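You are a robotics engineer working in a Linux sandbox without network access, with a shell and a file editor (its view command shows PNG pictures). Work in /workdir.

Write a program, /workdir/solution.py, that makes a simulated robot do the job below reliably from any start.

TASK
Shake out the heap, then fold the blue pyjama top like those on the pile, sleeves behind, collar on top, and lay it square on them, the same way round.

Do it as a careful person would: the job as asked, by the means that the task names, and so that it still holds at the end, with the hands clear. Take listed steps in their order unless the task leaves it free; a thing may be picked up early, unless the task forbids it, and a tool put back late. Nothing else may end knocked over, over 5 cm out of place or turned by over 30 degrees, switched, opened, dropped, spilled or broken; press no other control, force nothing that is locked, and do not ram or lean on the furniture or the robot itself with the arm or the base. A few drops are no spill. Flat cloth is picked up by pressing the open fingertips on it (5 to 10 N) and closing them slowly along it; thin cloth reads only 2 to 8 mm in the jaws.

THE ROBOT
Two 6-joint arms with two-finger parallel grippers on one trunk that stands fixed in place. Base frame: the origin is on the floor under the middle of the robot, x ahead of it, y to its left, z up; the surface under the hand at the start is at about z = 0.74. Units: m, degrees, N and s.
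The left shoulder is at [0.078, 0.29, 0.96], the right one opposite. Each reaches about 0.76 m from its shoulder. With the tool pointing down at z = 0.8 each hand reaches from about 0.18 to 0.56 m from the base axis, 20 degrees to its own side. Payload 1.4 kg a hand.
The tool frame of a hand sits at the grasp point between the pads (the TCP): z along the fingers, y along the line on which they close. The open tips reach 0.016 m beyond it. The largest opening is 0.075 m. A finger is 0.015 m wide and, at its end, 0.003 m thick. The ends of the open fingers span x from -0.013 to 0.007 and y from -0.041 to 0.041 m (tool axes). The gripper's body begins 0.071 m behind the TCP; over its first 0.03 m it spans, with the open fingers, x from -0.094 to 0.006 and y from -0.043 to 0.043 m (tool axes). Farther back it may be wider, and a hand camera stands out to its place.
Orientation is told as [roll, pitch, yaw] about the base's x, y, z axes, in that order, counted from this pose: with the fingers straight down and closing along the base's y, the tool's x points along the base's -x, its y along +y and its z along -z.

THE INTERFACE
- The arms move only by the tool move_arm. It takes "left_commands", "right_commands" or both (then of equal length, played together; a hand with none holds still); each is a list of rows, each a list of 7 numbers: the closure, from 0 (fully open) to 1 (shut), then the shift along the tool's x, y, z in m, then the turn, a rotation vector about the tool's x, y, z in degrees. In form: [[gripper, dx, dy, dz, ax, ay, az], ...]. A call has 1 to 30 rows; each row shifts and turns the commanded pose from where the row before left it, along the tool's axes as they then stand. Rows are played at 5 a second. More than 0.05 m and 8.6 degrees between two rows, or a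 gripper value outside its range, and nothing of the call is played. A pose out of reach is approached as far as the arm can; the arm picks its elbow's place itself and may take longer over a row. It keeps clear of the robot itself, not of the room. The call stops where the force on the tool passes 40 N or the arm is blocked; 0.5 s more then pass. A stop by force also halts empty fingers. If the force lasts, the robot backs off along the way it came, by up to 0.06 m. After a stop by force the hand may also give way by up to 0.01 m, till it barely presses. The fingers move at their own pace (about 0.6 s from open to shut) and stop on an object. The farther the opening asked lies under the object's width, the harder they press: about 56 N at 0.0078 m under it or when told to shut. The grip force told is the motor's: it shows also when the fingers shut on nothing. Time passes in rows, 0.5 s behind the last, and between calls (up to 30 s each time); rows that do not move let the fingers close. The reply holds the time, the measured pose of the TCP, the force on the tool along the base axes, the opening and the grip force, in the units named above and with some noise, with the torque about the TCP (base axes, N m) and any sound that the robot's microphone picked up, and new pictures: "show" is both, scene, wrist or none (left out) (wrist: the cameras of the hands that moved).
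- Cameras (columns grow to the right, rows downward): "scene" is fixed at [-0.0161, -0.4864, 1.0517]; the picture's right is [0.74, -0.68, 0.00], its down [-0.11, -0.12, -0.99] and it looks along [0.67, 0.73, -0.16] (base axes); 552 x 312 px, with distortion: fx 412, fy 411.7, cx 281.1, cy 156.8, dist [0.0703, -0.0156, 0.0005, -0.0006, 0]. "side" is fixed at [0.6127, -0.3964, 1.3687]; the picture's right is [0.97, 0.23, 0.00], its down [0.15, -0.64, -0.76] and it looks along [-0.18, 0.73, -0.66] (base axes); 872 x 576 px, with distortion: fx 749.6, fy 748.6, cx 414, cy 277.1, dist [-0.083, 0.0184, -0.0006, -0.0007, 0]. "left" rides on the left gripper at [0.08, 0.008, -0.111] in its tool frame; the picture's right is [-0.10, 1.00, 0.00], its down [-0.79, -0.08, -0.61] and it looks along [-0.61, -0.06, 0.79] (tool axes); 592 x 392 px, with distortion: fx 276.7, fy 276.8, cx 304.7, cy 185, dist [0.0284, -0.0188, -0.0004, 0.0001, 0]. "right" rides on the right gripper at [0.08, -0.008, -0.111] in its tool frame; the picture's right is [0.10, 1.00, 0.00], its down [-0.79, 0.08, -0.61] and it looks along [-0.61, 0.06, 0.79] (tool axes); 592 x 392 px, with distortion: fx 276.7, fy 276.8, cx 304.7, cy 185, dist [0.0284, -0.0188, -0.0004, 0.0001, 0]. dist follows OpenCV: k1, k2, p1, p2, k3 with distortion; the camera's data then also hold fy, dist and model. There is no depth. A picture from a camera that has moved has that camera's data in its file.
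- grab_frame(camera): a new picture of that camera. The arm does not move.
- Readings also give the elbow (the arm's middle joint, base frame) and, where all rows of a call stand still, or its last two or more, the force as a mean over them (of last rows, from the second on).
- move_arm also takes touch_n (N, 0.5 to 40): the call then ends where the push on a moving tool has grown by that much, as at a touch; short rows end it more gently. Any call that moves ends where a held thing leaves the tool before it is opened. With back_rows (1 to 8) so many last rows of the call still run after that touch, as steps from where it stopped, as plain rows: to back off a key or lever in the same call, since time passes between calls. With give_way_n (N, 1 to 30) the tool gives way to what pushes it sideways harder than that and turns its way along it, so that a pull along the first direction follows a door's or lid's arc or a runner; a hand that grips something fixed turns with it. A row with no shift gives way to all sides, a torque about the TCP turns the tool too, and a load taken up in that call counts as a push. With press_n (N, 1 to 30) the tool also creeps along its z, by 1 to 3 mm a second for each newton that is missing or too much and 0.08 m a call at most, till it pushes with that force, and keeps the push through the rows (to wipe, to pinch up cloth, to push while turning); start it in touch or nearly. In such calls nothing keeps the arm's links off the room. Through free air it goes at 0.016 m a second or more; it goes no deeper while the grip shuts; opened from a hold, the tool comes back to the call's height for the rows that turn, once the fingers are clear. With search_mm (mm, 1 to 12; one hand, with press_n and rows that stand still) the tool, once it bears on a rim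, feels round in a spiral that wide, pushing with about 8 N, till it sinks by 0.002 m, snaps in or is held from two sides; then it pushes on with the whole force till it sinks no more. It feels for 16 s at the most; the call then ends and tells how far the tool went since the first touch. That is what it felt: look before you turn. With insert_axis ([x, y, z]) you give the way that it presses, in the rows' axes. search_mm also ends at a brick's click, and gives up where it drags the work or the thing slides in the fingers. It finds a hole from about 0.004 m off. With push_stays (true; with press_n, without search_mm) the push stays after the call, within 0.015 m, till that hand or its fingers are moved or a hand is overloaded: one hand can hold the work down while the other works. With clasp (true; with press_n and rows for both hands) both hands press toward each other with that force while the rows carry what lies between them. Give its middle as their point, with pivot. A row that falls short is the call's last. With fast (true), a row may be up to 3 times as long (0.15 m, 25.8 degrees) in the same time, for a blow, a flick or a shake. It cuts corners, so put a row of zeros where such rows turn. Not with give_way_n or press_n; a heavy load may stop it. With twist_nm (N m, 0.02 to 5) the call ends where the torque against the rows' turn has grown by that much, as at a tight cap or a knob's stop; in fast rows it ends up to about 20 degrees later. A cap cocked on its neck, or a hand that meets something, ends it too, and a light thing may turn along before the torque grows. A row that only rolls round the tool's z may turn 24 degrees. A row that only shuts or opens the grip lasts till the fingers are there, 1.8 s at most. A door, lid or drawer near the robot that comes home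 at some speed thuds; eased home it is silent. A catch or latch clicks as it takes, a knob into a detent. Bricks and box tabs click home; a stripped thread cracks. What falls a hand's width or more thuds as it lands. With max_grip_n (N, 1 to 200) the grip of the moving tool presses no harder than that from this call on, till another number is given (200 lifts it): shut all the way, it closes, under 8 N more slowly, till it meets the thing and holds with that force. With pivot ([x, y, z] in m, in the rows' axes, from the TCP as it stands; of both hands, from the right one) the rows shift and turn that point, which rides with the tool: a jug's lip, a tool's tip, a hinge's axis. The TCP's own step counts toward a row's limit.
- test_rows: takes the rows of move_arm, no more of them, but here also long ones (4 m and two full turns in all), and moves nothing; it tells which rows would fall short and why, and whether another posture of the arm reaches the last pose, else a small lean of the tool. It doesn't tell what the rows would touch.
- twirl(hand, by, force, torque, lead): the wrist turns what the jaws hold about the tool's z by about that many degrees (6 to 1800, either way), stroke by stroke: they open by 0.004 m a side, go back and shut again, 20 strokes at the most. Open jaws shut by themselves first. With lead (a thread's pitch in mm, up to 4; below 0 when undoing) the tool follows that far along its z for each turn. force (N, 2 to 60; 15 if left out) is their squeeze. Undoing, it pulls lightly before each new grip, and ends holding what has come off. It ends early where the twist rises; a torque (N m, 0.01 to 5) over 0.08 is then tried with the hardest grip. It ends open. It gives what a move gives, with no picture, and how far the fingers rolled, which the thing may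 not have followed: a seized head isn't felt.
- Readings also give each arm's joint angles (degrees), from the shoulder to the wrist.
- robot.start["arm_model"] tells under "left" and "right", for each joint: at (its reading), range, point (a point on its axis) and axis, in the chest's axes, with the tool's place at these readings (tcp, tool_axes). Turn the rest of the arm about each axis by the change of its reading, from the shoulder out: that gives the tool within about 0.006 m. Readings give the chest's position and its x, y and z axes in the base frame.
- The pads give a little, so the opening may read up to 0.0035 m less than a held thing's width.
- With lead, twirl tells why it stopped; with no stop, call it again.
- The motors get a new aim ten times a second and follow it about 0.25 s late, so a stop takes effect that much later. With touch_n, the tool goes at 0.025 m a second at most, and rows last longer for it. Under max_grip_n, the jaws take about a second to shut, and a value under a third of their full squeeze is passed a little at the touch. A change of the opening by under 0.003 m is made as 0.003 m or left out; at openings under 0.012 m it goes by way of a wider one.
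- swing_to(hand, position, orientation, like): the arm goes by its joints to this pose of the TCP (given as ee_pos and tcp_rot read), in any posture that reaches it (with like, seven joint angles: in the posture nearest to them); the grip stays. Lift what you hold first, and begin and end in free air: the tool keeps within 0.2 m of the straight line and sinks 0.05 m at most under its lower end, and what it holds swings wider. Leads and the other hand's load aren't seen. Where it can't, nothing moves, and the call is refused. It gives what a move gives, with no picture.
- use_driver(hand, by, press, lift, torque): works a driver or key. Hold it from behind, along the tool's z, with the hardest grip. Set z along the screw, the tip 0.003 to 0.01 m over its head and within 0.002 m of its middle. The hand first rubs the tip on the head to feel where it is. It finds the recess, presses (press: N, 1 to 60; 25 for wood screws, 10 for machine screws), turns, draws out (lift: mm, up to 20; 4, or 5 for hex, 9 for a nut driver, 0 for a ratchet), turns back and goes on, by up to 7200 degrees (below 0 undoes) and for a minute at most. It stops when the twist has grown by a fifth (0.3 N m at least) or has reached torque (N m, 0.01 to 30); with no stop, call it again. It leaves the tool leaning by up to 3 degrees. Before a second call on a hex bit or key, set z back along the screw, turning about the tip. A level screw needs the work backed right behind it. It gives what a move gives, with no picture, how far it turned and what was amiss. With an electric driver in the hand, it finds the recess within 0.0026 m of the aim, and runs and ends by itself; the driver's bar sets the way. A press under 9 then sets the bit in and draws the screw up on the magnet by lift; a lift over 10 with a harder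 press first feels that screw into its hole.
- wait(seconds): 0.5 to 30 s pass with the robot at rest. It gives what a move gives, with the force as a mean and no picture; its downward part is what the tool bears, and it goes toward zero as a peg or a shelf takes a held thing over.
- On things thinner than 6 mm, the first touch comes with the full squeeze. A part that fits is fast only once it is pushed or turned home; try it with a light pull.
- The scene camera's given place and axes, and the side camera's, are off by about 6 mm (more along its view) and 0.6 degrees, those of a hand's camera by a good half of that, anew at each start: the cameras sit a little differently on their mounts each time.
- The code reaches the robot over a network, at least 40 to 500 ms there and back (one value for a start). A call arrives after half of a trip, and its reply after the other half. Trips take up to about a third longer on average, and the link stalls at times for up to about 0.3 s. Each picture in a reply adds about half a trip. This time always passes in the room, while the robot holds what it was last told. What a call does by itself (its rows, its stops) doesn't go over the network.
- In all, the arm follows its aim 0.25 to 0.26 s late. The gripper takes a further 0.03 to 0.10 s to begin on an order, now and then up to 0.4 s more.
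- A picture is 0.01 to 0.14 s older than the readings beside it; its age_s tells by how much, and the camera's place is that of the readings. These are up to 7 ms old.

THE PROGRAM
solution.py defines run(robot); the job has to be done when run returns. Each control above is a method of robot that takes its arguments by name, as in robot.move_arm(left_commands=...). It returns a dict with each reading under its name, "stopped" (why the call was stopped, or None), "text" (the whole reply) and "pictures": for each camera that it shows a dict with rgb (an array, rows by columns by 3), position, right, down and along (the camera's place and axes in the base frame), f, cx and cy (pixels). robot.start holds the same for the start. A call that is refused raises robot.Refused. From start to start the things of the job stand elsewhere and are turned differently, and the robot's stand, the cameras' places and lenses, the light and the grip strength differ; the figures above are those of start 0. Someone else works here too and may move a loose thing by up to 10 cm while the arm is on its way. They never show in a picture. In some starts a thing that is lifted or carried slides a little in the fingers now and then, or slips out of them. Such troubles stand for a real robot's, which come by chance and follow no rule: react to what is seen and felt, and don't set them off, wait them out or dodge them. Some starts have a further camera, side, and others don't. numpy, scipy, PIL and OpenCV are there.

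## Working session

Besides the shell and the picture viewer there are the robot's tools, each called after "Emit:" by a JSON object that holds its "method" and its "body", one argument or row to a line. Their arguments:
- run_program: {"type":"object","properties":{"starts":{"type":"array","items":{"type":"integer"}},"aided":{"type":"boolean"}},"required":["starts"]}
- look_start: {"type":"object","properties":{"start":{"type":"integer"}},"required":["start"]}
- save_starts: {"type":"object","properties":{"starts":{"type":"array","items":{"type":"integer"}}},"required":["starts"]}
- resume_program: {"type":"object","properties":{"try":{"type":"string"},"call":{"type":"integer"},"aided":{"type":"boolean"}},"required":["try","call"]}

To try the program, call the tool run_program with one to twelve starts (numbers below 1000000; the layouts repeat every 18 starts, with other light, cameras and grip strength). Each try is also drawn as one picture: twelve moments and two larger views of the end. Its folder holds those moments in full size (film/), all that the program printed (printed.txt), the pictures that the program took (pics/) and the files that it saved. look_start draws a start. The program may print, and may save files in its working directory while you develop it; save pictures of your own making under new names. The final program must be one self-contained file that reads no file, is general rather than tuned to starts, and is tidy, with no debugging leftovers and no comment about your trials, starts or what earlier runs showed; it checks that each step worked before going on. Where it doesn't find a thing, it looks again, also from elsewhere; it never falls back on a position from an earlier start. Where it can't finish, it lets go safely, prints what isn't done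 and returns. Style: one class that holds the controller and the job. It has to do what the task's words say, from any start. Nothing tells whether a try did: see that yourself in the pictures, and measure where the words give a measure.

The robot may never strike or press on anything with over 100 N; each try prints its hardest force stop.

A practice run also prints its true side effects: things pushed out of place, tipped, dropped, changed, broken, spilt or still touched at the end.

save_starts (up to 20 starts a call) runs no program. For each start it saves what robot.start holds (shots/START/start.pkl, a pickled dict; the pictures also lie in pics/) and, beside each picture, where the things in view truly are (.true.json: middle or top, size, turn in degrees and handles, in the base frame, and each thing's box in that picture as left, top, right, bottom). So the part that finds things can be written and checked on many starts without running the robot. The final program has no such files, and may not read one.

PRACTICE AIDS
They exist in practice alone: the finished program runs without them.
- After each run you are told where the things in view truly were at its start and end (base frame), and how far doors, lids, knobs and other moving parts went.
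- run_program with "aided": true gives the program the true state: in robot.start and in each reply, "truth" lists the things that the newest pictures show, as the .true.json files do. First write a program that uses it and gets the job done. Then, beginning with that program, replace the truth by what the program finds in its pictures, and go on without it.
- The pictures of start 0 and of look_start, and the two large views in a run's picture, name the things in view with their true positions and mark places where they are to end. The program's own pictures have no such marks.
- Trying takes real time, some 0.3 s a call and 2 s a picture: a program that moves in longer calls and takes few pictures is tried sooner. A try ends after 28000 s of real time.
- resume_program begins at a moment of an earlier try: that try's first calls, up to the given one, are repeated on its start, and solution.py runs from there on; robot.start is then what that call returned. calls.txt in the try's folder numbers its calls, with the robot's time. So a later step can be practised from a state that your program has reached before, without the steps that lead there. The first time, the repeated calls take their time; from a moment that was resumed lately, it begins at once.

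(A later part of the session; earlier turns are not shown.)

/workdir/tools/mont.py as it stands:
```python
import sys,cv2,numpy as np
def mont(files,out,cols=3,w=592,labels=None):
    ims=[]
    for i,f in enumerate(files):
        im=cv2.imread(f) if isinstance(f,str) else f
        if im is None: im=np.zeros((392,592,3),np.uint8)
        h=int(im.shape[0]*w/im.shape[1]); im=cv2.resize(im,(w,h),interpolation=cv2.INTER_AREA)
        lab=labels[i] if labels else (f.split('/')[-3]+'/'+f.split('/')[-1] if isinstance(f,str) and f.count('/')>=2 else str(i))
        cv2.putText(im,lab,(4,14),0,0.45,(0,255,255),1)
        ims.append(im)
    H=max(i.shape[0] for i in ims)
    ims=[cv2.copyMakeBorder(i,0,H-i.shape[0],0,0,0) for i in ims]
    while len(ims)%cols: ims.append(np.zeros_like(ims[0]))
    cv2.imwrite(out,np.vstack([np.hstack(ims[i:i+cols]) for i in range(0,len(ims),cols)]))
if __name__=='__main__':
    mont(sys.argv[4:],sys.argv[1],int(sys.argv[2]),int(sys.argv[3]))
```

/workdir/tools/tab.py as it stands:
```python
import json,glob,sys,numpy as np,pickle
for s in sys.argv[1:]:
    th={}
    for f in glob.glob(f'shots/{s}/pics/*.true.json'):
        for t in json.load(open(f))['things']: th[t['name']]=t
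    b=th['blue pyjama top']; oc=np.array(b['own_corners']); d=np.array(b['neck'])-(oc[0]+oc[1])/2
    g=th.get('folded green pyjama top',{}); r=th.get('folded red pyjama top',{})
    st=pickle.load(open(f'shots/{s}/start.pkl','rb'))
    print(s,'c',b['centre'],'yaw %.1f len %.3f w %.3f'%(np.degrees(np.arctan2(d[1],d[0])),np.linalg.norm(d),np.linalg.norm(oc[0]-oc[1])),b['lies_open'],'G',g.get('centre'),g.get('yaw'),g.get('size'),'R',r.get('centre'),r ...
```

```bash
cd /workdir && ls -la . dev tools && cat mk.sh && cat dev/lib.py
```

```text
.:
total 64
drwxr-xr-x 10 agent agent  4096 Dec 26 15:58 .
drwxr-xr-x 22 root  root   4096 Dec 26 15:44 ..
drwxr-xr-x  2 agent agent  4096 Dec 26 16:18 __pycache__
drwxr-xr-x  2 agent agent  4096 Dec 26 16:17 dev
-rwxr-xr-x  1 agent agent    94 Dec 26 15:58 mk.sh
drwxr-xr-x  2 agent agent  4096 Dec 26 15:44 pics
drwxr-xr-x 13 agent agent  4096 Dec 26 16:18 runs
drwxr-xr-x 40 agent agent  4096 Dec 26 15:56 shots
-rw-r--r--  1 agent agent 19122 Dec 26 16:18 solution.py
drwxr-xr-x  3 agent agent  4096 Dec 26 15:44 start0
drwxr-xr-x  2 agent agent  4096 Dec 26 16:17 tmp
drwxr-xr-x  2 agent agent  4096 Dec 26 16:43 tools

dev:
total 40
drwxr-xr-x  2 agent agent  4096 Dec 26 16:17 .
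drwxr-xr-x 10 agent agent  4096 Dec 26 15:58 ..
-rw-r--r--  1 agent agent  1664 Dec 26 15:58 e1.py
-rw-r--r--  1 agent agent  1231 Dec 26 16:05 e2.py
-rw-r--r--  1 agent agent  3782 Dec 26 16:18 e3.py
-rw-r--r--  1 agent agent 16607 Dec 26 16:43 lib.py

tools:
total 36
drwxr-xr-x  2 agent agent 4096 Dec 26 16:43 .
drwxr-xr-x 10 agent agent 4096 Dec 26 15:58 ..
-rw-r--r--  1 agent agent 1567 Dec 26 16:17 dry.py
-rw-r--r--  1 agent agent  783 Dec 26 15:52 geo.py
-rw-r--r--  1 agent agent  876 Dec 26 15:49 mont.py
-rw-r--r--  1 agent agent 2889 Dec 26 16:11 pnp.py
-rw-r--r--  1 agent agent 1328 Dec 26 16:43 reach.py
-rw-r--r--  1 agent agent  716 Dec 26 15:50 tab.py
-rwxr-xr-x  1 agent agent  423 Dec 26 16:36 vm.sh
#!/bin/bash
cd /workdir; cat dev/lib.py "$@" > solution.py; python3 -m py_compile solution.py
import time, pickle
import numpy as np, cv2
from scipy.spatial.transform import Rotation as Rot
from scipy.spatial import cKDTree
from scipy.optimize import least_squares
from scipy.ndimage import gaussian_filter1d
np.set_printoptions(precision=3,suppress=True,linewidth=160)
HANDS=('left','right')
SIDE={'left':1,'right':-1}
R0=np.diag([-1.,1,-1])
TABLE=0.74
TIP=0.015
def rpy(a): return Rot.from_euler('xyz',a,degrees=True).as_matrix()@R0
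def to_rpy(R): return Rot.from_matrix(R@R0).as_euler('xyz',degrees=True)
def ori(yaw=0,tilt=0,lean=0):
    a=np.stack(np.broadcast_arrays(yaw,lean,np.negative(tilt)),-1).astype(float)
    return (Rot.from_euler('ZXY',a.reshape(-1,3),degrees=True).as_matrix()@R0).reshape(a.shape[:-1]+(3,3))
def angles(R):
    y,l,t=Rot.from_matrix(R@R0).as_euler('ZXY',degrees=True); return np.array([y,-t,l])
def dot(a,b): return (a*b).sum(-1)
def ik(hand,p,R):
    base=np.array([0.06,0.3*SIDE[hand],0.96]); z=R[...,2]; x=R[...,0]
    P5=p-(0.1663+TIP)*z-0.044*x-base
    a=np.arctan2(P5[...,1],P5[...,0]); e=np.stack([np.cos(a),np.sin(a),0*a],-1); n=np.stack([-np.sin(a),np.cos(a),0*a],-1)
    b=np.arcsin(np.clip(dot(z,n),-1,1)); u=z-dot(z,n)[...,None]*n; u=u/(np.linalg.norm(u,axis=-1,keepdims=True)+1e-12)
    W=P5-0.074*u; r=dot(W,e)-0.02; h=W[...,2]; d=np.hypot(r,h); L1,L2=0.264,0.2522
    bend=np.arccos(np.clip((d*d-L1*L1-L2*L2)/(2*L1*L2),-1,1))
    q2=np.arctan2(r,h)-np.arctan2(L2*np.sin(bend),L1+L2*np.cos(bend)); q3=bend+np.radians(13.76)
    q4=(np.arctan2(dot(u,e),u[...,2])-q2-q3+np.pi)%(2*np.pi)-np.pi
    v=np.cross(n,u); q6=np.arctan2(dot(np.cross(v,x),z),dot(v,x))
    S=base+0.02*e; E=S+L1*(e*np.sin(q2)[...,None]+np.cos(q2)[...,None]*[0,0,1])
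    return np.degrees(np.stack([a,q2,q3,q4,b,q6],-1)),L1+L2-d,(S,E,W+base,P5+base)
def margins(hand,p,R):
    q,sp,_=ik(hand,p,R)
    return np.stack([sp*700,118-q[...,1],175-q[...,2],88-abs(q[...,3]),88-abs(q[...,4]),118-abs(q[...,5])],-1)
def margin(hand,p,R): return margins(hand,p,R).min(-1)
BALLS=np.array([[x,y,z,0.008] for x in(-0.09,-0.044,0.002) for y in(-0.042,0.042) for z in(-0.074,-0.1)]+[[-0.044,0,-0.125,0.037],[-0.044,0,-0.17,0.045],[0.08,0,-0.111,0.02],[0.04,0,-0.125,0.012],[-0.005,0,-0.035,0.02]])-[0,0,TIP,0]
RAD=np.r_[BALLS[:,3],[0.05]*2,[0.045]*7]
def balls(hand,p,R):
    S,E,W,P5=ik(hand,p,R)[2]
    return np.concatenate([p[...,None,:]+np.einsum('...ij,kj->...ki',R,BALLS[:,:3]),np.stack([W,(W+P5)/2]+[E+(W-E)*t for t in(0,.25,.5,.75)]+[S+(E-S)*t for t in(.3,.55,.8)],-2)],-2)
def box_dist(P,half):
    d=abs(P)-half; return np.linalg.norm(np.maximum(d,0),axis=-1)+np.minimum(d.max(-1),0)
def clearances(P,room):
    out=[box_dist(P-[0.04,0,0.83],[0.12,0.41,0.03]),room['wall']-P[...,0],room['left']-P[...,1],P[...,1]-room['right'],P[...,2]-TABLE]
    if room.get('pile') is not None:
        c,a=room['pile']; out.append(box_dist((P-P3(c,TABLE))@Rot.from_euler('z',a,degrees=True).as_matrix(),[0.118,0.098,0.044]))
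    return np.stack([(d-RAD).min(-1) for d in out],-1)
def gaps(A,B): return (np.linalg.norm(A[...,:,None,:]-B[...,None,:,:],axis=-1)-RAD[:,None]-RAD).min(-1)
def ori6(t): return ori(t[...,3],t[...,4],t[...,5])
def plan(tracks,weights,start,room,reach=4.,clear=0.014,apart=0.04,smooth=0.5):
    "tracks[h]: n x 6 wanted tip poses; the angles give way to the arms' limits"
    hands=list(tracks); n=len(tracks[hands[0]]); T=np.array([tracks[h] for h in hands],float); W=np.array([np.broadcast_to(weights[h],(n,3)) for h in hands])
    fixed={h:balls(h,start[h][:3],ori6(start[h])) for h in HANDS if h not in hands}; A0=np.array([start[h][3:] for h in hands])
    def bad(A):
        B=dict(fixed); out=[]
        for k,h in enumerate(hands):
            R=ori(*np.moveaxis(A[k],-1,0)); B[h]=balls(h,T[k,:,:3],R)
            out+=[np.maximum(reach-margins(h,T[k,:,:3],R),0)*4,np.maximum(clear-clearances(B[h],room),0)*2000]
        return np.concatenate(out+[np.maximum(apart-gaps(B['left'],B['right']),0)*800],-1)
    m=len(hands)*3; D=np.eye(n)-np.eye(n,k=-1); D2=(D@D)[1:]*2*smooth; D=np.vstack([D*smooth,D2])
    def unpack(x): return x.reshape(n,len(hands),3).transpose(1,0,2)
    def res(x):
        A=unpack(x); X=x.reshape(n,m)
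        return np.r_[bad(A).ravel(),((A-T[...,3:])*W).transpose(1,0,2).ravel(),(D@(X-A0.ravel())).ravel()]
    lin=np.vstack([np.diag(W.transpose(1,0,2).ravel()),np.kron(D,np.eye(m))])
    def jac(x):
        b0=bad(unpack(x)); J=np.zeros(b0.shape+(n,m)); i=np.arange(n)
        for j in range(m):
            X=x.reshape(n,m).copy(); X[:,j]+=0.05; J[i,:,i,j]=(bad(unpack(X.ravel()))-b0)/0.05
        return np.vstack([J.reshape(-1,n*m),lin])
    x=T[...,3:].transpose(1,0,2).ravel().copy(); r=res(x); lam=0.01
    for it in range(40):
        J=jac(x); J=J[np.any(J!=0,1)|True]; H=J.T@J; g=J.T@r
        for k in range(8):
            d=np.linalg.solve(H+lam*np.eye(len(x)),-g); r2=res(x+d)
            if r2@r2<r@r: break
            lam=lam*5+0.01
        else: break
        gain=r@r-r2@r2; x+=d; r=r2; lam/=4
        if gain<1e-3*(r@r)+0.01: break
    T[...,3:]=unpack(x)
    return dict(zip(hands,T)),bad(unpack(x)).max()
def K_of(c): return np.array([[c['f'],0,c['cx']],[0,c.get('fy',c['f']),c['cy']],[0,0,1.]])
def cam_R(c): return np.array([c['right'],c['down'],c['along']],float)
def project(c,P):
    P=np.asarray(P,float).reshape(-1,3); X=(P-c['position'])@cam_R(c).T
    z=np.maximum(X[:,2],1e-6); x=X[:,0]/z; y=X[:,1]/z; k1,k2,p1,p2,k3=c['dist']; r2=x*x+y*y
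    f=1+k1*r2+k2*r2*r2
    u=x*f+2*p1*x*y+p2*(r2+2*x*x); v=y*f+p1*(r2+2*y*y)+2*p2*x*y
    out=np.c_[c['f']*u+c['cx'],c['fy']*v+c['cy']]; out[(X[:,2]<0.01)|(r2>2.2)]=-1e4
    return out
def rays(c,uv):
    n=cv2.undistortPoints(np.asarray(uv,float).reshape(-1,1,2),K_of(c),np.array(c['dist'],float)).reshape(-1,2)
    return np.c_[n,np.ones(len(n))]@cam_R(c)
def on_plane(c,uv,z):
    d=rays(c,uv); return c['position']+d*((z-c['position'][2])/d[:,2])[:,None]
def topview(c,z=0.743,box=(0.1,0.8,-0.7,0.5),res=0.002,img=None):
    xs=np.arange(box[1],box[0],-res); ys=np.arange(box[3],box[2],-res)
    X,Y=np.meshgrid(xs,ys,indexing='ij'); uv=project(c,np.c_[X.ravel(),Y.ravel(),np.full(X.size,z)]).astype(np.float32)
    return cv2.remap(c['rgb'] if img is None else img,uv[:,0].reshape(X.shape),uv[:,1].reshape(X.shape),cv2.INTER_LINEAR)
HALF=np.array([(0,0.1675),(0.264,0.169),(0.251,0.213),(0.343,0.263),(0.414,0.142),(0.443,0.067),(0.453,0.055),(0.441,0.03),(0.438,0)])
OUT=np.vstack([HALF,HALF[-2::-1]*[1,-1]])
def edge_pts(c):
    f=cv2.GaussianBlur(c['rgb'],(0,0),0.8).astype(np.float32); k=(f[...,2]-f[...,0])/(f.sum(2)+12); blue=k>0.09; v=f.mean(2)
    m=cv2.morphologyEx(blue.astype(np.uint8),cv2.MORPH_OPEN,np.ones((3,3)))
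    cs,_=cv2.findContours(m,cv2.RETR_EXTERNAL,cv2.CHAIN_APPROX_NONE)
    P=np.vstack([q[:,0] for q in cs if len(q)>40])
    ok=(~blue)&(v>0.5*np.percentile(v[~blue],85))&~cv2.dilate((k<-0.17).astype(np.uint8),np.ones((7,7))).astype(bool)
    near=cv2.dilate(ok.astype(np.uint8),np.ones((7,7)))>0; H,W=m.shape
    return P[near[P[:,1],P[:,0]]&(P[:,0]>2)&(P[:,1]>2)&(P[:,0]<W-3)&(P[:,1]<H-3)].astype(float)
def dense(poly,d=0.001):
    out=[];nn=[]
    for a,b in zip(poly,np.roll(poly,-1,0)):
        n=max(int(np.linalg.norm(b-a)/d),1); out.append(a+(b-a)*np.arange(n)[:,None]/n); t=(b-a)/np.linalg.norm(b-a); nn.append(np.tile([-t[1],t[0]],(n,1)))
    return np.vstack(out),np.vstack(nn)
def shirt_frame(T):
    oc=np.array(T['own_corners'])[:,:2]; o=(oc[0]+oc[1])/2; u=np.array(T['neck'][:2])-o; u/=np.linalg.norm(u); return o,u,np.array([-u[1],u[0]])
def adj(c,x):
    d=dict(c); R=Rot.from_rotvec(x[:3]).as_matrix()
    for k in('right','down','along'): d[k]=R@c[k]
    d['position']=c['position']+x[3:6]; return d
def fit(c,T):
    o,u,v=shirt_frame(T); D,N=dense(o+OUT[:,:1]*u+OUT[:,1:]*v); tr=cKDTree(D); P=edge_pts(c)[::2]; x=np.zeros(6)
    def res(x):
        Q=on_plane(adj(c,x),P,0.7425)[:,:2]; d,i=tr.query(Q); return np.r_[d*np.sign(((Q-D[i])*N[i]).sum(1)),x[3:]*0.3]
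    for sc in (0.03,0.01,0.004,0.002): x=least_squares(res,x,loss='cauchy',f_scale=sc,x_scale=[1,1,1,.3,.3,.3]).x
    return x,np.median(abs(res(x)[:-3])),len(P),P
def P3(xy,z): return np.array([xy[0],xy[1],z],float)
def unit(a): a=np.radians(a); return np.array([np.cos(a),np.sin(a)])
def heading(u): return np.degrees(np.arctan2(u[1],u[0]))

class Bot:
    def __init__(s,robot):
        s.robot=robot; s.r=robot.start; s.log=[]; s.truth=robot.start.get('truth'); s.C={h:np.eye(3) for h in HANDS}; s.room=dict(wall=0.8,left=0.7,right=-0.9)
        s.sync()
        s.grip={h:(0. if s.r[h+'_grip_width']>0.07 else 1. if s.r[h+'_grip_width']<0.015 else 1-s.r[h+'_grip_width']/0.075) for h in HANDS}
    def sync(s): s.cmd={h:s.pose(h) for h in HANDS}
    def calibrate(s):
        T=s.thing('blue'); s.wall=T['centre'][0]+0.232; G=s.thing('green'); s.room=dict(wall=s.wall,left=T['centre'][1]+0.46,right=T['centre'][1]-0.69,pile=(np.array(G['centre'][:2]),G['yaw']+90) if G else None)
        for h in HANDS:
            x=fit(s.r['pictures'][h],T)[0]; s.C[h]=Rot.from_rotvec(rpy(s.r[h+'_tcp_rot']).T@x[:3]).as_matrix()
        print('C',{h:Rot.from_matrix(s.C[h]).as_rotvec(degrees=True).round(2).tolist() for h in HANDS},'wall',s.wall); s.sync()
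    def pose(s,h):
        R=rpy(s.r[h+'_tcp_rot']); return s.r[h+'_ee_pos']+TIP*R[:,2],R@s.C[h]
    def note(s,r):
        s.r=r
        if r.get('truth'): s.truth=r['truth']
    def thing(s,n):
        for t in s.truth or []:
            if n in t['name']: return t
    def say(s,tag='',hands=HANDS):
        out=f"[{s.r['time_s']:.0f}] {tag}"
        for h in hands:
            p,R=s.pose(h)
            out+=f" |{h[0]} {p} e{((p-s.cmd[h][0])*1000).round()} {angles(R).round(1)} Fz{s.r[h+'_wrist_force'][2]} w{s.r[h+'_grip_width']*1000:.1f}"
        print(out)
    def rows(s,h,path):
        p,R=s.cmd[h]; R=R@s.C[h].T; p=p-TIP*R[:,2]; out=[]
        for q,Q,g in path:
            Q=Q@s.C[h].T; q=q-TIP*Q[:,2]
            out.append([float(np.clip(g,0,1)),*map(float,R.T@(q-p)),*map(float,Rot.from_matrix(R.T@Q).as_rotvec(degrees=True))]); p,R=q,Q
        return out
    def play(s,paths,**kw):
        n=max(len(v) for v in paths.values())
        paths={h:v+[v[-1]]*(n-len(v)) for h,v in paths.items()}
        out={h:[] for h in paths}; cur={h:(*s.cmd[h],s.grip[h]) for h in paths}; k=3 if kw.get('fast') else 1
        for i in range(n):
            m=int(np.ceil(max(max(np.linalg.norm(v[i][0]-cur[h][0])/0.046,np.degrees(Rot.from_matrix(cur[h][1].T@v[i][1]).magnitude())/8.5) for h,v in paths.items())/k+1e-9))
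            for h,v in paths.items():
                p,R,g=cur[h]; q,Q,G=v[i]; rv=Rot.from_matrix(R.T@Q).as_rotvec()
                out[h]+=[(p+(q-p)*j/m,R@Rot.from_rotvec(rv*j/m).as_matrix(),g+(G-g)*j/m) for j in range(1,m+1)]; cur[h]=v[i]
        paths=out; n=len(next(iter(paths.values())))
        for h,v in paths.items():
            P=np.array([a[0] for a in v]); R=np.array([a[1]@s.C[h].T for a in v]); m=margin(h,P,R); cc=clearances(balls(h,P,R),s.room); c=cc.min(-1)
            if m.min()<1 or c.min()<0.004: print(f'  WARN {h} margin {m.min():.1f}@{m.argmin()} clear {c.min():.3f}@{c.argmin()}/{cc.min(0).argmin()} of {n}')
        g=[gaps(*[balls(h,*(paths[h][i][:2] if h in paths else s.cmd[h])) for h in HANDS]).min() for i in range(n)]
        if min(g)<0.025: print(f'  WARN gap {min(g):.3f}@{np.argmin(g)} of {n}')
        for i in range(0,n,30):
            s.note(s.robot.move_arm(**{h+'_commands':s.rows(h,v[i:i+30]) for h,v in paths.items()},**kw))
            for h,v in paths.items():
                q,Q,g=v[i:i+30][-1]; s.cmd[h]=(q,Q); s.grip[h]=g
            bad=[k+str(s.r[k]) for k in s.r if 'reach' in k]
            if s.r.get('stopped') or bad: print('  STOP',s.r.get('stopped'),bad)
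            for h in paths:
                if s.r.get('stopped') or bad: s.cmd[h]=s.pose(h)
                elif 'press_n' in kw: s.cmd[h]=(s.pose(h)[0]-[0,0,0.003],s.cmd[h][1])
            if s.r.get('stopped') or bad: break
        return s.r
    def go(s,step=0.03,turn=7.,hold=0,**kw):
        way={h:kw.pop(h) for h in HANDS if h in kw}
        way={h:(w if isinstance(w,list) else [w]) for h,w in way.items() if w is not None}
        cur={h:(*s.cmd[h],s.grip[h]) for h in way}; paths={h:[] for h in way}
        for k in range(len(next(iter(way.values())))):
            tg={}; n=1
            for h in way:
                w=list(way[h][k])+[None]*2
                tg[h]=tuple(cur[h][j] if w[j] is None else (np.array(w[j],float) if j<2 else w[j]) for j in range(3))
                n=max(n,np.linalg.norm(tg[h][0]-cur[h][0])/step,np.degrees(Rot.from_matrix(cur[h][1].T@tg[h][1]).magnitude())/turn)
            n=int(np.ceil(n-1e-6))
            for h in way:
                p,R,g=cur[h]; q,Q,G=tg[h]; rv=Rot.from_matrix(R.T@Q).as_rotvec()
                paths[h]+=[(p+(q-p)*i/n,R@Rot.from_rotvec(rv*i/n).as_matrix(),g+(G-g)*i/n) for i in range(1,n+1)]
            cur=tg
        for h in way: paths[h]+=[paths[h][-1]]*hold
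        return s.play(paths,**kw)
    def at(s,h): return np.r_[s.cmd[h][0],angles(s.cmd[h][1])]
    def track(s,way,step=0.03,turn=6.,start=None):
        cur={h:s.at(h) if start is None else start[h] for h in way}; out={h:[] for h in way}
        way={h:np.atleast_2d(np.array(w,float)) for h,w in way.items()}
        for k in range(len(next(iter(way.values())))):
            n=int(np.ceil(max([1]+[max(np.linalg.norm(w[k][:3]-cur[h][:3])/step,np.linalg.norm(w[k][3:]-cur[h][3:])/turn) for h,w in way.items()])))
            for h,w in way.items(): out[h]+=list(np.linspace(cur[h],w[k],n+1)[1:]); cur[h]=w[k]
        return {h:np.array(v) for h,v in out.items()}
    def follow(s,way,weight=(0.3,0.1,0.1),exact=False,grip=None,hold=0,step=0.03,turn=6.,opts={},**kw):
        tr=s.track(way,step,turn); n=len(next(iter(tr.values())))
        W={h:np.array(np.broadcast_to(weight[h] if isinstance(weight,dict) else weight,(n,3))) for h in tr}
        if exact:
            for h in W: W[h][-1]=100
        T,bad=plan(tr,W,{h:s.at(h) for h in HANDS},s.room,**opts); paths={}
        for h,t in T.items():
            g=np.linspace(s.grip[h],s.grip[h] if grip is None else grip,n+1)[1:]
            paths[h]=[(t[i,:3],ori6(t[i]),g[i]) for i in range(n)]; paths[h]+=[paths[h][-1]]*hold
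        return s.play(paths,**kw)
    def pinch_pose(s,h,xy,yaw,z=TABLE,tilt=0,other=None):
        t=np.arange(-45,46.); c=0.01*(t-tilt)**2
        for dz in(0,0.04):
            P=np.tile(P3(xy,z+dz),(len(t),1)); R=ori(yaw,t); B=balls(h,P,R)
            c+=((np.maximum(5-margins(h,P,R),0)*4)**2).sum(1)+((np.maximum(0.014-clearances(B,s.room),0)*2000)**2).sum(1)
            if other is not None: c+=((np.maximum(0.04-gaps(B,other),0)*800)**2).sum(1)
        return np.r_[xy,z,yaw,t[c.argmin()],0]
    def pinch(s,spots,opening=0.06,force=7,snap=None,nrows=5,via=None):
        "spots[h]: 6-pose of the tips on the surface"
        up=np.array([0,0,1.,0,0,0])
        s.follow({h:([via[h]] if via else [])+[v+0.045*up] for h,v in spots.items()},exact=True,grip=1-opening/0.075,step=0.04)
        s.go(**{h:(v[:3]+[0,0,0.016],ori6(v)) for h,v in spots.items()},hold=2,step=0.02)
        for h in spots: s.cmd[h]=s.pose(h)
        s.go(**{h:(v[:3]+[0,0,0.008]-0.005*ori6(v)[:,2]*[1,1,0],ori6(v)) for h,v in spots.items()},hold=1)
        s.go(**{h:(None,) for h in spots},hold=5,press_n=force)
        print('   torque',{h[0]:(round(float(s.pose(h)[1][:,0]@s.r[h+'_wrist_torque']),2),s.r[h+'_wrist_force'][2],((s.pose(h)[0]-spots[h][:3])*1000).round().tolist(),angles(s.pose(h)[1]).round(1).tolist()) for h in spots})
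        if snap: s.snap(snap+'0',tuple(spots))
        s.play({h:[(*s.cmd[h],g) for g in np.linspace(s.grip[h],1,nrows+1)[1:]]+[(*s.cmd[h],1)] for h in spots},press_n=force)
        s.say('pinched',tuple(spots))
        if snap: s.snap(snap+'1',tuple(spots))
        return {h:s.r[h+'_grip_width'] for h in spots}
    def snap(s,tag,cams=('side','scene')):
        out={}
        for c in cams:
            try: r=s.robot.grab_frame(camera=c)
            except s.robot.Refused as e: continue
            if c not in r['pictures']: continue
            out[c]=r['pictures'][c]
            if r.get('truth'): s.truth=r['truth']
            cv2.imwrite(f'v_{len(s.log):02d}_{tag}_{c}.png',out[c]['rgb'][:,:,::-1])
        s.log.append(dict(tag=tag,pics=out,truth=s.truth,C=s.C,r={k:v for k,v in s.r.items() if k!='pictures'}))
        return out
    def save(s): pickle.dump(s.log,open('log.pkl','wb'))
def run(robot):
    b=Bot(robot); t=time.time()
    try: main(b)
    finally: b.save(); print('real',round(time.time()-t))
```

```bash
cd /workdir && cat dev/e3.py && cat tools/dry.py tools/vm.sh tools/reach.py && ls runs
```

```text
F=0.0945
def line(M,al,L,z):
    d=unit(al)*L/2
    return {'left':np.r_[M+d,z,al],'right':np.r_[M-d,z,al]}
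def line_track(keys,L,step=0.025):
    out={h:[] for h in HANDS}
    for a,b_ in zip(keys,keys[1:]):
        a=np.array(a);b_=np.array(b_); n=int(np.ceil(max(np.linalg.norm(a[:3]-b_[:3])/step,abs(a[3]-b_[3])/5)))
        for k in np.linspace(a,b_,n+1)[1:]:
            for h,v in line(k[:2],k[3],L,k[2]).items(): out[h].append(v)
    return out
def held(b):
    pl,pr=b.cmd['left'][0],b.cmd['right'][0]
    return np.r_[(pl+pr)/2,heading(pl-pr)],np.linalg.norm((pl-pr)[:2])
def release(b,hands,out):
    b.go(**{h:(None,None,0.45) for h in hands},hold=2)
    b.follow(b.track({h:[np.r_[b.cmd[h][0]+[*out*0.015,0.03],angles(b.cmd[h][1])[0]],np.r_[b.cmd[h][0]+[*out*0.015,0.10],angles(b.cmd[h][1])[0]]] for h in hands},step=0.015),want={h:angles(b.cmd[h][1])[1:] for h in hands})
def both_pinch(b,spots,tag):
    for i in range(3):
        w=b.pinch(spots,snap=tag)
        spots={h:v for h,v in spots.items() if w[h]<0.001}
        if not spots: return True
        b.go(**{h:(b.cmd[h][0]+[0,0,0.03],None,0.2) for h in spots})
    return False
def park(b,y=0.0):
    b.follow(b.track({'left':[[0.36,y+0.30,0.98,30]],'right':[[0.36,y-0.25,0.98,30]]},step=0.04),grip=1)
def main(b):
    b.calibrate(); T=b.thing('blue'); o,u,v=shirt_frame(T); al=heading(u); dry=hasattr(b.robot,'dry')
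    if not both_pinch(b,{'left':(o+0.395*u+F*v,al),'right':(o+0.025*u+F*v,al)},'pinchA'): return
    k,L=held(b); xa=min(b.wall-0.045,0.61); ym=0.09; x1=xa-0.36
    b.follow(line_track([k,k+[0,0,0.05,0],[0.45,k[1],0.97,45],[0.5,ym,1.115,90]],L),want={'left':(20,0),'right':(0,0)}); b.say('hung')
    b.snap('hung',('side','scene','left','right'))
    k,L=held(b)
    b.follow(line_track([k,[xa,ym,1.11,90],[xa,ym,1.085,90],[x1+0.11,ym,0.845,90]],L),want={'left':(12,-20),'right':(0,-20)}); b.snap('half',('side',))
    k,L=held(b)
    b.follow(line_track([k,[x1+0.02,ym,0.762,90],[x1-0.01,ym,0.752,90]],L,0.015),want={'left':(12,-20),'right':(0,-20)}); b.say('laid'); b.snap('laid',('side','left','right'))
    release(b,HANDS,np.array([-1.,0])); park(b,ym); b.snap('fold1',('side','scene','left','right'))
    T=b.thing('blue'); print(T)
    A=np.array(T['own_corners'][1][:2]); N=np.array(T['neck'][:2]); al=heading(N-A)-np.degrees(np.arctan2(0.1665,0.435)); u=unit(al); v=unit(al+90); o=N-0.435*u
    if dry: al=90; u=unit(al); v=unit(al+90); o=np.array([x1+F,ym-0.21])
    if not both_pinch(b,{'left':(o+0.395*u-F*v,al),'right':(o+0.025*u-F*v,al)},'pinchB'): return
    k,L=held(b); w=np.r_[v,0,0]; up=np.array([0,0,1.,0])
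    b.follow(line_track([k,k+0.01*w+0.05*up,k+0.06*w+0.13*up,k+0.15*w+0.18*up],L,0.02),want={'left':(12,0),'right':(0,0)}); b.say('up'); b.snap('up',('side','scene','left','right'))
    k2,L=held(b)
    b.follow(line_track([k2,k+0.15*w+0.155*up,k+0.01*w+0.025*up,k-0.03*w+0.012*up],L,0.015),want={'left':(12,20),'right':(0,20)}); b.say('laid'); b.snap('laid',('side','left','right'))
    release(b,HANDS,-v); park(b,ym); b.snap('fold2',('side','scene','left','right'))
    T=b.thing('blue'); print(T); N=np.array(T['neck'][:2])
    if dry: N=o+0.435*u-0.03*v
    c=N-0.208*u
    b.follow(b.track({'left':[[0.3,0.42,0.98,0]]}))
    b.pinch({'right':(c,al-90)},snap='pinchC',opening=0.074)
    b.follow(b.track({'right':[np.r_[c,0.86,al-90]]},step=0.015)); b.snap('mid',('side','scene'))
    b.follow(b.track({'right':[np.r_[c,1.0,al-90]]},step=0.015)); b.say('hang'); b.snap('hang',('side','scene','right'))
    b.follow(b.track({'right':[np.r_[c+0.1*u,1.0,al-90],np.r_[c+0.1*u,0.96,al-90],np.r_[c-0.12*u,0.755,al-90]]},step=0.015),want=(0,24)); b.snap('down',('side','scene'))
    release(b,('right',),-u); park(b,ym); b.snap('end',('side','scene','left','right'))
import sys,pickle,json,glob,importlib.util,os,numpy as np
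from scipy.spatial.transform import Rotation as Rot
sp=importlib.util.spec_from_file_location('sol','/workdir/solution.py'); S=importlib.util.module_from_spec(sp); sp.loader.exec_module(S)
R0=np.diag([-1.,1,-1])
class Fake:
    class Refused(Exception): pass
    def __init__(s,n):
        s.start=pickle.load(open(f'/workdir/shots/{n}/start.pkl','rb')); th={}
        for f in glob.glob(f'/workdir/shots/{n if n else 18}/pics/*.true.json'):
            for t in json.load(open(f))['things']: th[t['name']]=t
        s.start['truth']=list(th.values()); s.r=dict(s.start); s.dry=True
        s.p={h:(np.array(s.r[h+'_ee_pos']),S.rpy(s.r[h+'_tcp_rot'])) for h in S.HANDS}
    def move_arm(s,**k):
        s.r=dict(s.r); s.r['pictures']={}
        for h in S.HANDS:
            rows=k.get(h+'_commands') or []; p,R=s.p[h]; assert len(rows)<=30
            for r in rows:
                m=3 if k.get('fast') else 1
                assert np.linalg.norm(r[1:4])<=0.05*m and np.linalg.norm(r[4:])<=8.6*m,r
                p=p+R@r[1:4]; R=R@Rot.from_rotvec(r[4:],degrees=True).as_matrix(); s.r[h+'_grip_width']=max(0.075*(1-r[0]),0.004)
            s.p[h]=(p,R); s.r[h+'_ee_pos']=p.tolist(); s.r[h+'_tcp_rot']=S.to_rpy(R).tolist()
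        s.r['time_s']+=0.9+0.2*max(len(k.get(h+'_commands') or []) for h in S.HANDS); return s.r
    def grab_frame(s,camera): s.r['pictures']={}; return s.r
    def wait(s,seconds): return s.r
os.chdir('/workdir/tmp')
for n in sys.argv[1:]:
    print('=====',n); S.run(Fake(int(n)))
#!/bin/bash
# vm.sh run regex cols w
cd /workdir; python3 - "$@" <<'P'
import sys,re,glob,os; sys.path.insert(0,'tools')
from mont import mont
fs=[f for r in sys.argv[1].split(',') for f in sorted(glob.glob(f'runs/{r}/v_*')) if re.search(sys.argv[2],os.path.basename(f))]
mont(fs,sys.argv[5] if len(sys.argv)>5 else 'tmp/a.png',int(sys.argv[3]),int(sys.argv[4]),[f.split('start')[1].replace('/v_',' ')[:-4] for f in fs])
P
import sys; sys.path.insert(0,'dev')
from lib import *
import json,glob
def layout(n):
    th={}
    for f in glob.glob(f'/workdir/shots/{n if n else 18}/pics/*.true.json'):
        for t in json.load(open(f))['things']: th[t['name']]=t
    T=th['blue pyjama top'];G=th['folded green pyjama top']
    return T,dict(wall=T['centre'][0]+0.232,left=T['centre'][1]+0.46,right=T['centre'][1]-0.69,pile=(np.array(G['centre'][:2]),G['yaw']+90))
def run_track(c,a,off,S=0.08):
    u=unit(a);v=unit(a+90); out={}
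    for h,sg in(('left',1),('right',-1)):
        out[h]=np.array([np.r_[c+off+u*(0.105-0.21*t)+sg*S*v,0.80+0.19*(1-t),a-90,20 if sg>0 else 0,30] for t in np.linspace(0,1,8)])
    return out
if __name__=='__main__':
  for n in range(18):
    T,room=layout(n); c,a=room['pile']; t0=time.time()
    d=np.array([0.06,0.3])-(c+0.11*unit(a)+0.08*unit(a+90)); d/=np.linalg.norm(d)
    for k in np.arange(0,0.25,0.02):
        tr=run_track(c,a,d*k); st={h:tr[h][0] for h in HANDS}
        st['left']=np.r_[st['left'][:3],a-80,55,50]
        P,bad=plan(tr,{'left':(0.15,0.1,0.05),'right':(0.3,0.1,0.05)},st,room,smooth=0.1)
        if bad<10: break
    print(n,'a',a,'off %.2f'%k,'bad %.1f'%bad,'L',(P['left'][[0,-1],3:]-[a-90,0,0]).round().tolist(),'R',(P['right'][[0,-1],3:]-[a-90,0,0]).round().tolist(),'%.1fs'%(time.time()-t0))
002_start1
003_start0
005_start0
006_start0
006_start13
006_start2
006_start9
007_start14
007_start19
007_start23
007_start50000
```

```bash
cd /workdir && ls runs/007_start14 runs/007_start14/pics | head -80; cat runs/007_start14/calls.txt | cut -c1-160; cat runs/007_start14/printed.txt | cut -c1-260; python3 tools/tab.py 2>/dev/null | head -30
```

```text
runs/007_start14:
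calls.txt
film
film.png
log.pkl
pics
printed.txt
solution.py
v_00_pinchA0_left.png
v_00_pinchA0_right.png
v_01_pinchA1_left.png
v_01_pinchA1_right.png
v_02_hung_left.png
v_02_hung_right.png
v_02_hung_scene.png
v_02_hung_side.png
v_03_half_side.png
v_04_laid_left.png
v_04_laid_right.png
v_04_laid_side.png
v_05_fold1_left.png
v_05_fold1_right.png
v_05_fold1_scene.png
v_05_fold1_side.png
v_06_pinchB0_left.png
v_06_pinchB0_right.png
v_07_pinchB1_left.png
v_07_pinchB1_right.png
v_08_up_left.png
v_08_up_right.png
v_08_up_scene.png
v_08_up_side.png
v_09_laid_left.png
v_09_laid_right.png
v_09_laid_side.png
v_10_fold2_left.png
v_10_fold2_right.png
v_10_fold2_scene.png
v_10_fold2_side.png
v_11_pinchC0_right.png
v_12_pinchC1_right.png
v_13_mid_scene.png
v_13_mid_side.png
v_14_hang_right.png
v_14_hang_scene.png
v_14_hang_side.png
v_15_down_scene.png
v_15_down_side.png
v_16_end_left.png
v_16_end_right.png
v_16_end_scene.png
v_16_end_side.png

runs/007_start14/pics:
000_left.json
000_left.png
000_right.json
000_right.png
000_scene.json
000_scene.png
000_side.json
000_side.png
006_left.json
006_left.png
007_right.json
007_right.png
010_left.json
010_left.png
011_right.json
011_right.png
014_side.json
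014_side.png
015_scene.json
015_scene.png
016_left.json
016_left.png
017_right.json
017_right.png
020_side.json
020_side.png
1 3.5 s move_arm
2 5.3 s move_arm
3 6.8 s move_arm
4 9.2 s move_arm
5 9.3 s grab_frame
6 9.5 s grab_frame
7 18.0 s move_arm
8 18.1 s grab_frame
9 18.2 s grab_frame
10 23.5 s move_arm
11 23.6 s grab_frame
12 23.8 s grab_frame
13 24.0 s grab_frame
14 24.2 s grab_frame
15 29.2 s move_arm
16 29.3 s grab_frame
17 32.5 s move_arm
18 32.6 s grab_frame
19 32.8 s grab_frame
20 33.0 s grab_frame
21 34.5 s move_arm
22 36.8 s move_arm
23 39.6 s move_arm
24 39.7 s grab_frame
25 39.9 s grab_frame
26 40.0 s grab_frame
27 40.2 s grab_frame
28 42.9 s move_arm
29 44.3 s move_arm
30 45.4 s move_arm
31 47.2 s move_arm
32 47.3 s grab_frame
33 47.5 s grab_frame
34 60.0 s move_arm
35 60.1 s grab_frame
36 60.3 s grab_frame
37 63.9 s move_arm
38 64.0 s grab_frame
39 64.2 s grab_frame
40 64.3 s grab_frame
41 64.5 s grab_frame
42 68.9 s move_arm
43 69.0 s grab_frame
44 69.2 s grab_frame
45 69.4 s grab_frame
46 71.5 s move_arm
47 74.1 s move_arm
48 77.0 s move_arm
49 77.1 s grab_frame
50 77.3 s grab_frame
51 77.5 s grab_frame
52 77.7 s grab_frame
53 78.8 s move_arm
54 81.3 s move_arm
55 82.7 s move_arm
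56 83.7 s move_arm
57 85.6 s move_arm
58 85.7 s grab_frame
59 98.8 s move_arm
60 98.9 s grab_frame
61 101.4 s move_arm
62 101.5 s grab_frame
63 101.7 s grab_frame
64 104.6 s move_arm
65 104.7 s grab_frame
66 104.9 s grab_frame
67 105.0 s grab_frame
68 111.9 s move_arm
69 112.7 s move_arm
70 112.8 s grab_frame
71 113.0 s grab_frame
72 114.5 s move_arm
73 116.8 s move_arm
74 118.4 s move_arm
75 118.5 s grab_frame
76 118.7 s grab_frame
77 118.9 s grab_frame
78 119.1 s grab_frame
C {'left': [-0.94, -1.42, -4.17], 'right': [0.18, -0.23, -0.27]} wall 0.701
  STOP stopped in row 11 (left hand): the arm was blocked (arm near the other arm); the commanded pose is now the measured one []
   torque {'l': (-0.13, 8.4, [0.009, -0.002, 0.005], [-1.1, 41.3, -0.2]), 'r': (-0.19, 8.4, [-0.0, 0.0, 0.003], [-1.4, -4.8, -0.2])}
  WARN left margin 0.9@0 clear 0.024@0 of 6
  WARN gap 0.014@0 of 6
[18] pinched |l [0.651 0.017 0.747] e[0. 0. 3.] [-1.1 42.3 -0.3] Fz10.5 w3.5 |r [0.267 0.033 0.745] e[0. 0. 3.] [-1.7 -4.2  1. ] Fz9.9 w4.5
[24] hung |l [0.493 0.277 1.104] e[ -7.  -5. -11.] [ 88.1  16.3 -28.1] Fz-1.3 w3.5 |r [ 0.496 -0.105  1.113] e[-4. -2. -2.] [ 87.5  22.  -27.2] Fz-4.1 w4.3
[32] laid |l [0.257 0.279 0.746] e[17. -3. -6.] [ 90.   10.5 -13.5] Fz7.0 w3.5 |r [ 0.246 -0.094  0.751] e[ 6.  8. -1.] [ 89.5   2.4 -10.1] Fz2.1 w4.3
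  STOP stopped in row 10 (left hand): the arm was blocked; the commanded pose is now the measured one []
{'name': 'blue pyjama top', 'centre': [0.35, 0.109, 0.745], 'corners': [[0.47, -0.127, 0.748], [0.573, 0.215, 0.745], [0.239, 0.302, 0.754], [0.226, -0.116, 0.75]], 'top_z': 0.761, 'own_corners': [[0.292, -0.116, 0.742], [0.47, -0.127, 0.748], [0.573, 0.215, 0
   torque {'l': (-0.39, 12.7, [0.002, 0.0, -0.001], [90.8, -0.1, 0.0]), 'r': (0.15, 8.2, [-0.001, -0.0, 0.0], [90.6, -0.4, 0.1])}
[60] pinched |l [0.437 0.273 0.741] e[0. 0. 3.] [90.4 -0.8  0.9] Fz8.7 w3.5 |r [ 0.438 -0.097  0.743] e[0. 0. 3.] [90.5 -0.8 -0.2] Fz8.8 w4.0
[64] up |l [0.293 0.272 0.916] e[ 7. -1. -3.] [90.2 11.4 -0.3] Fz1.0 w3.5 |r [ 0.293 -0.095  0.914] e[ 5.  2. -5.] [91.8  0.  -0.8] Fz0.9 w4.0
[69] laid |l [0.474 0.274 0.75 ] e[ 7.  1. -0.] [90.9 12.3 18.9] Fz1.5 w3.5 |r [ 0.471 -0.092  0.749] e[ 3.  5. -2.] [90.2  0.7 11.1] Fz0.9 w4.0
{'name': 'blue pyjama top', 'centre': [0.382, 0.109, 0.747], 'corners': [[0.268, -0.118, 0.747], [0.5, -0.111, 0.742], [0.485, 0.282, 0.758], [0.286, 0.296, 0.751]], 'top_z': 0.768, 'own_corners': [[0.323, -0.117, 0.742], [0.5, -0.111, 0.742], [0.369, 0.228, 0
  STOP stopped in row 3 (left hand): the arm was blocked; the commanded pose is now the measured one []
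   torque {'r': (-0.24, 8.6, [-0.002, 0.001, 0.005], [0.7, 7.2, 0.3])}
[99] pinched |r [0.376 0.116 0.747] e[0. 0. 3.] [-0.4  8.   2.4] Fz8.8 w6.5
[105] hang |l [0.353 0.377 0.975] e[-1. -1.  1.] [26.4  1.3  0.2] Fz-1.5 w0.0 |r [0.371 0.092 0.989] e[ -3. -15. -11.] [-0.1 16.2 18.1] Fz1.5 w3.2
real 953
```

```bash
cd /workdir && tools/vm.sh 007_start14 side 4 480
```

```text
(no output)
```

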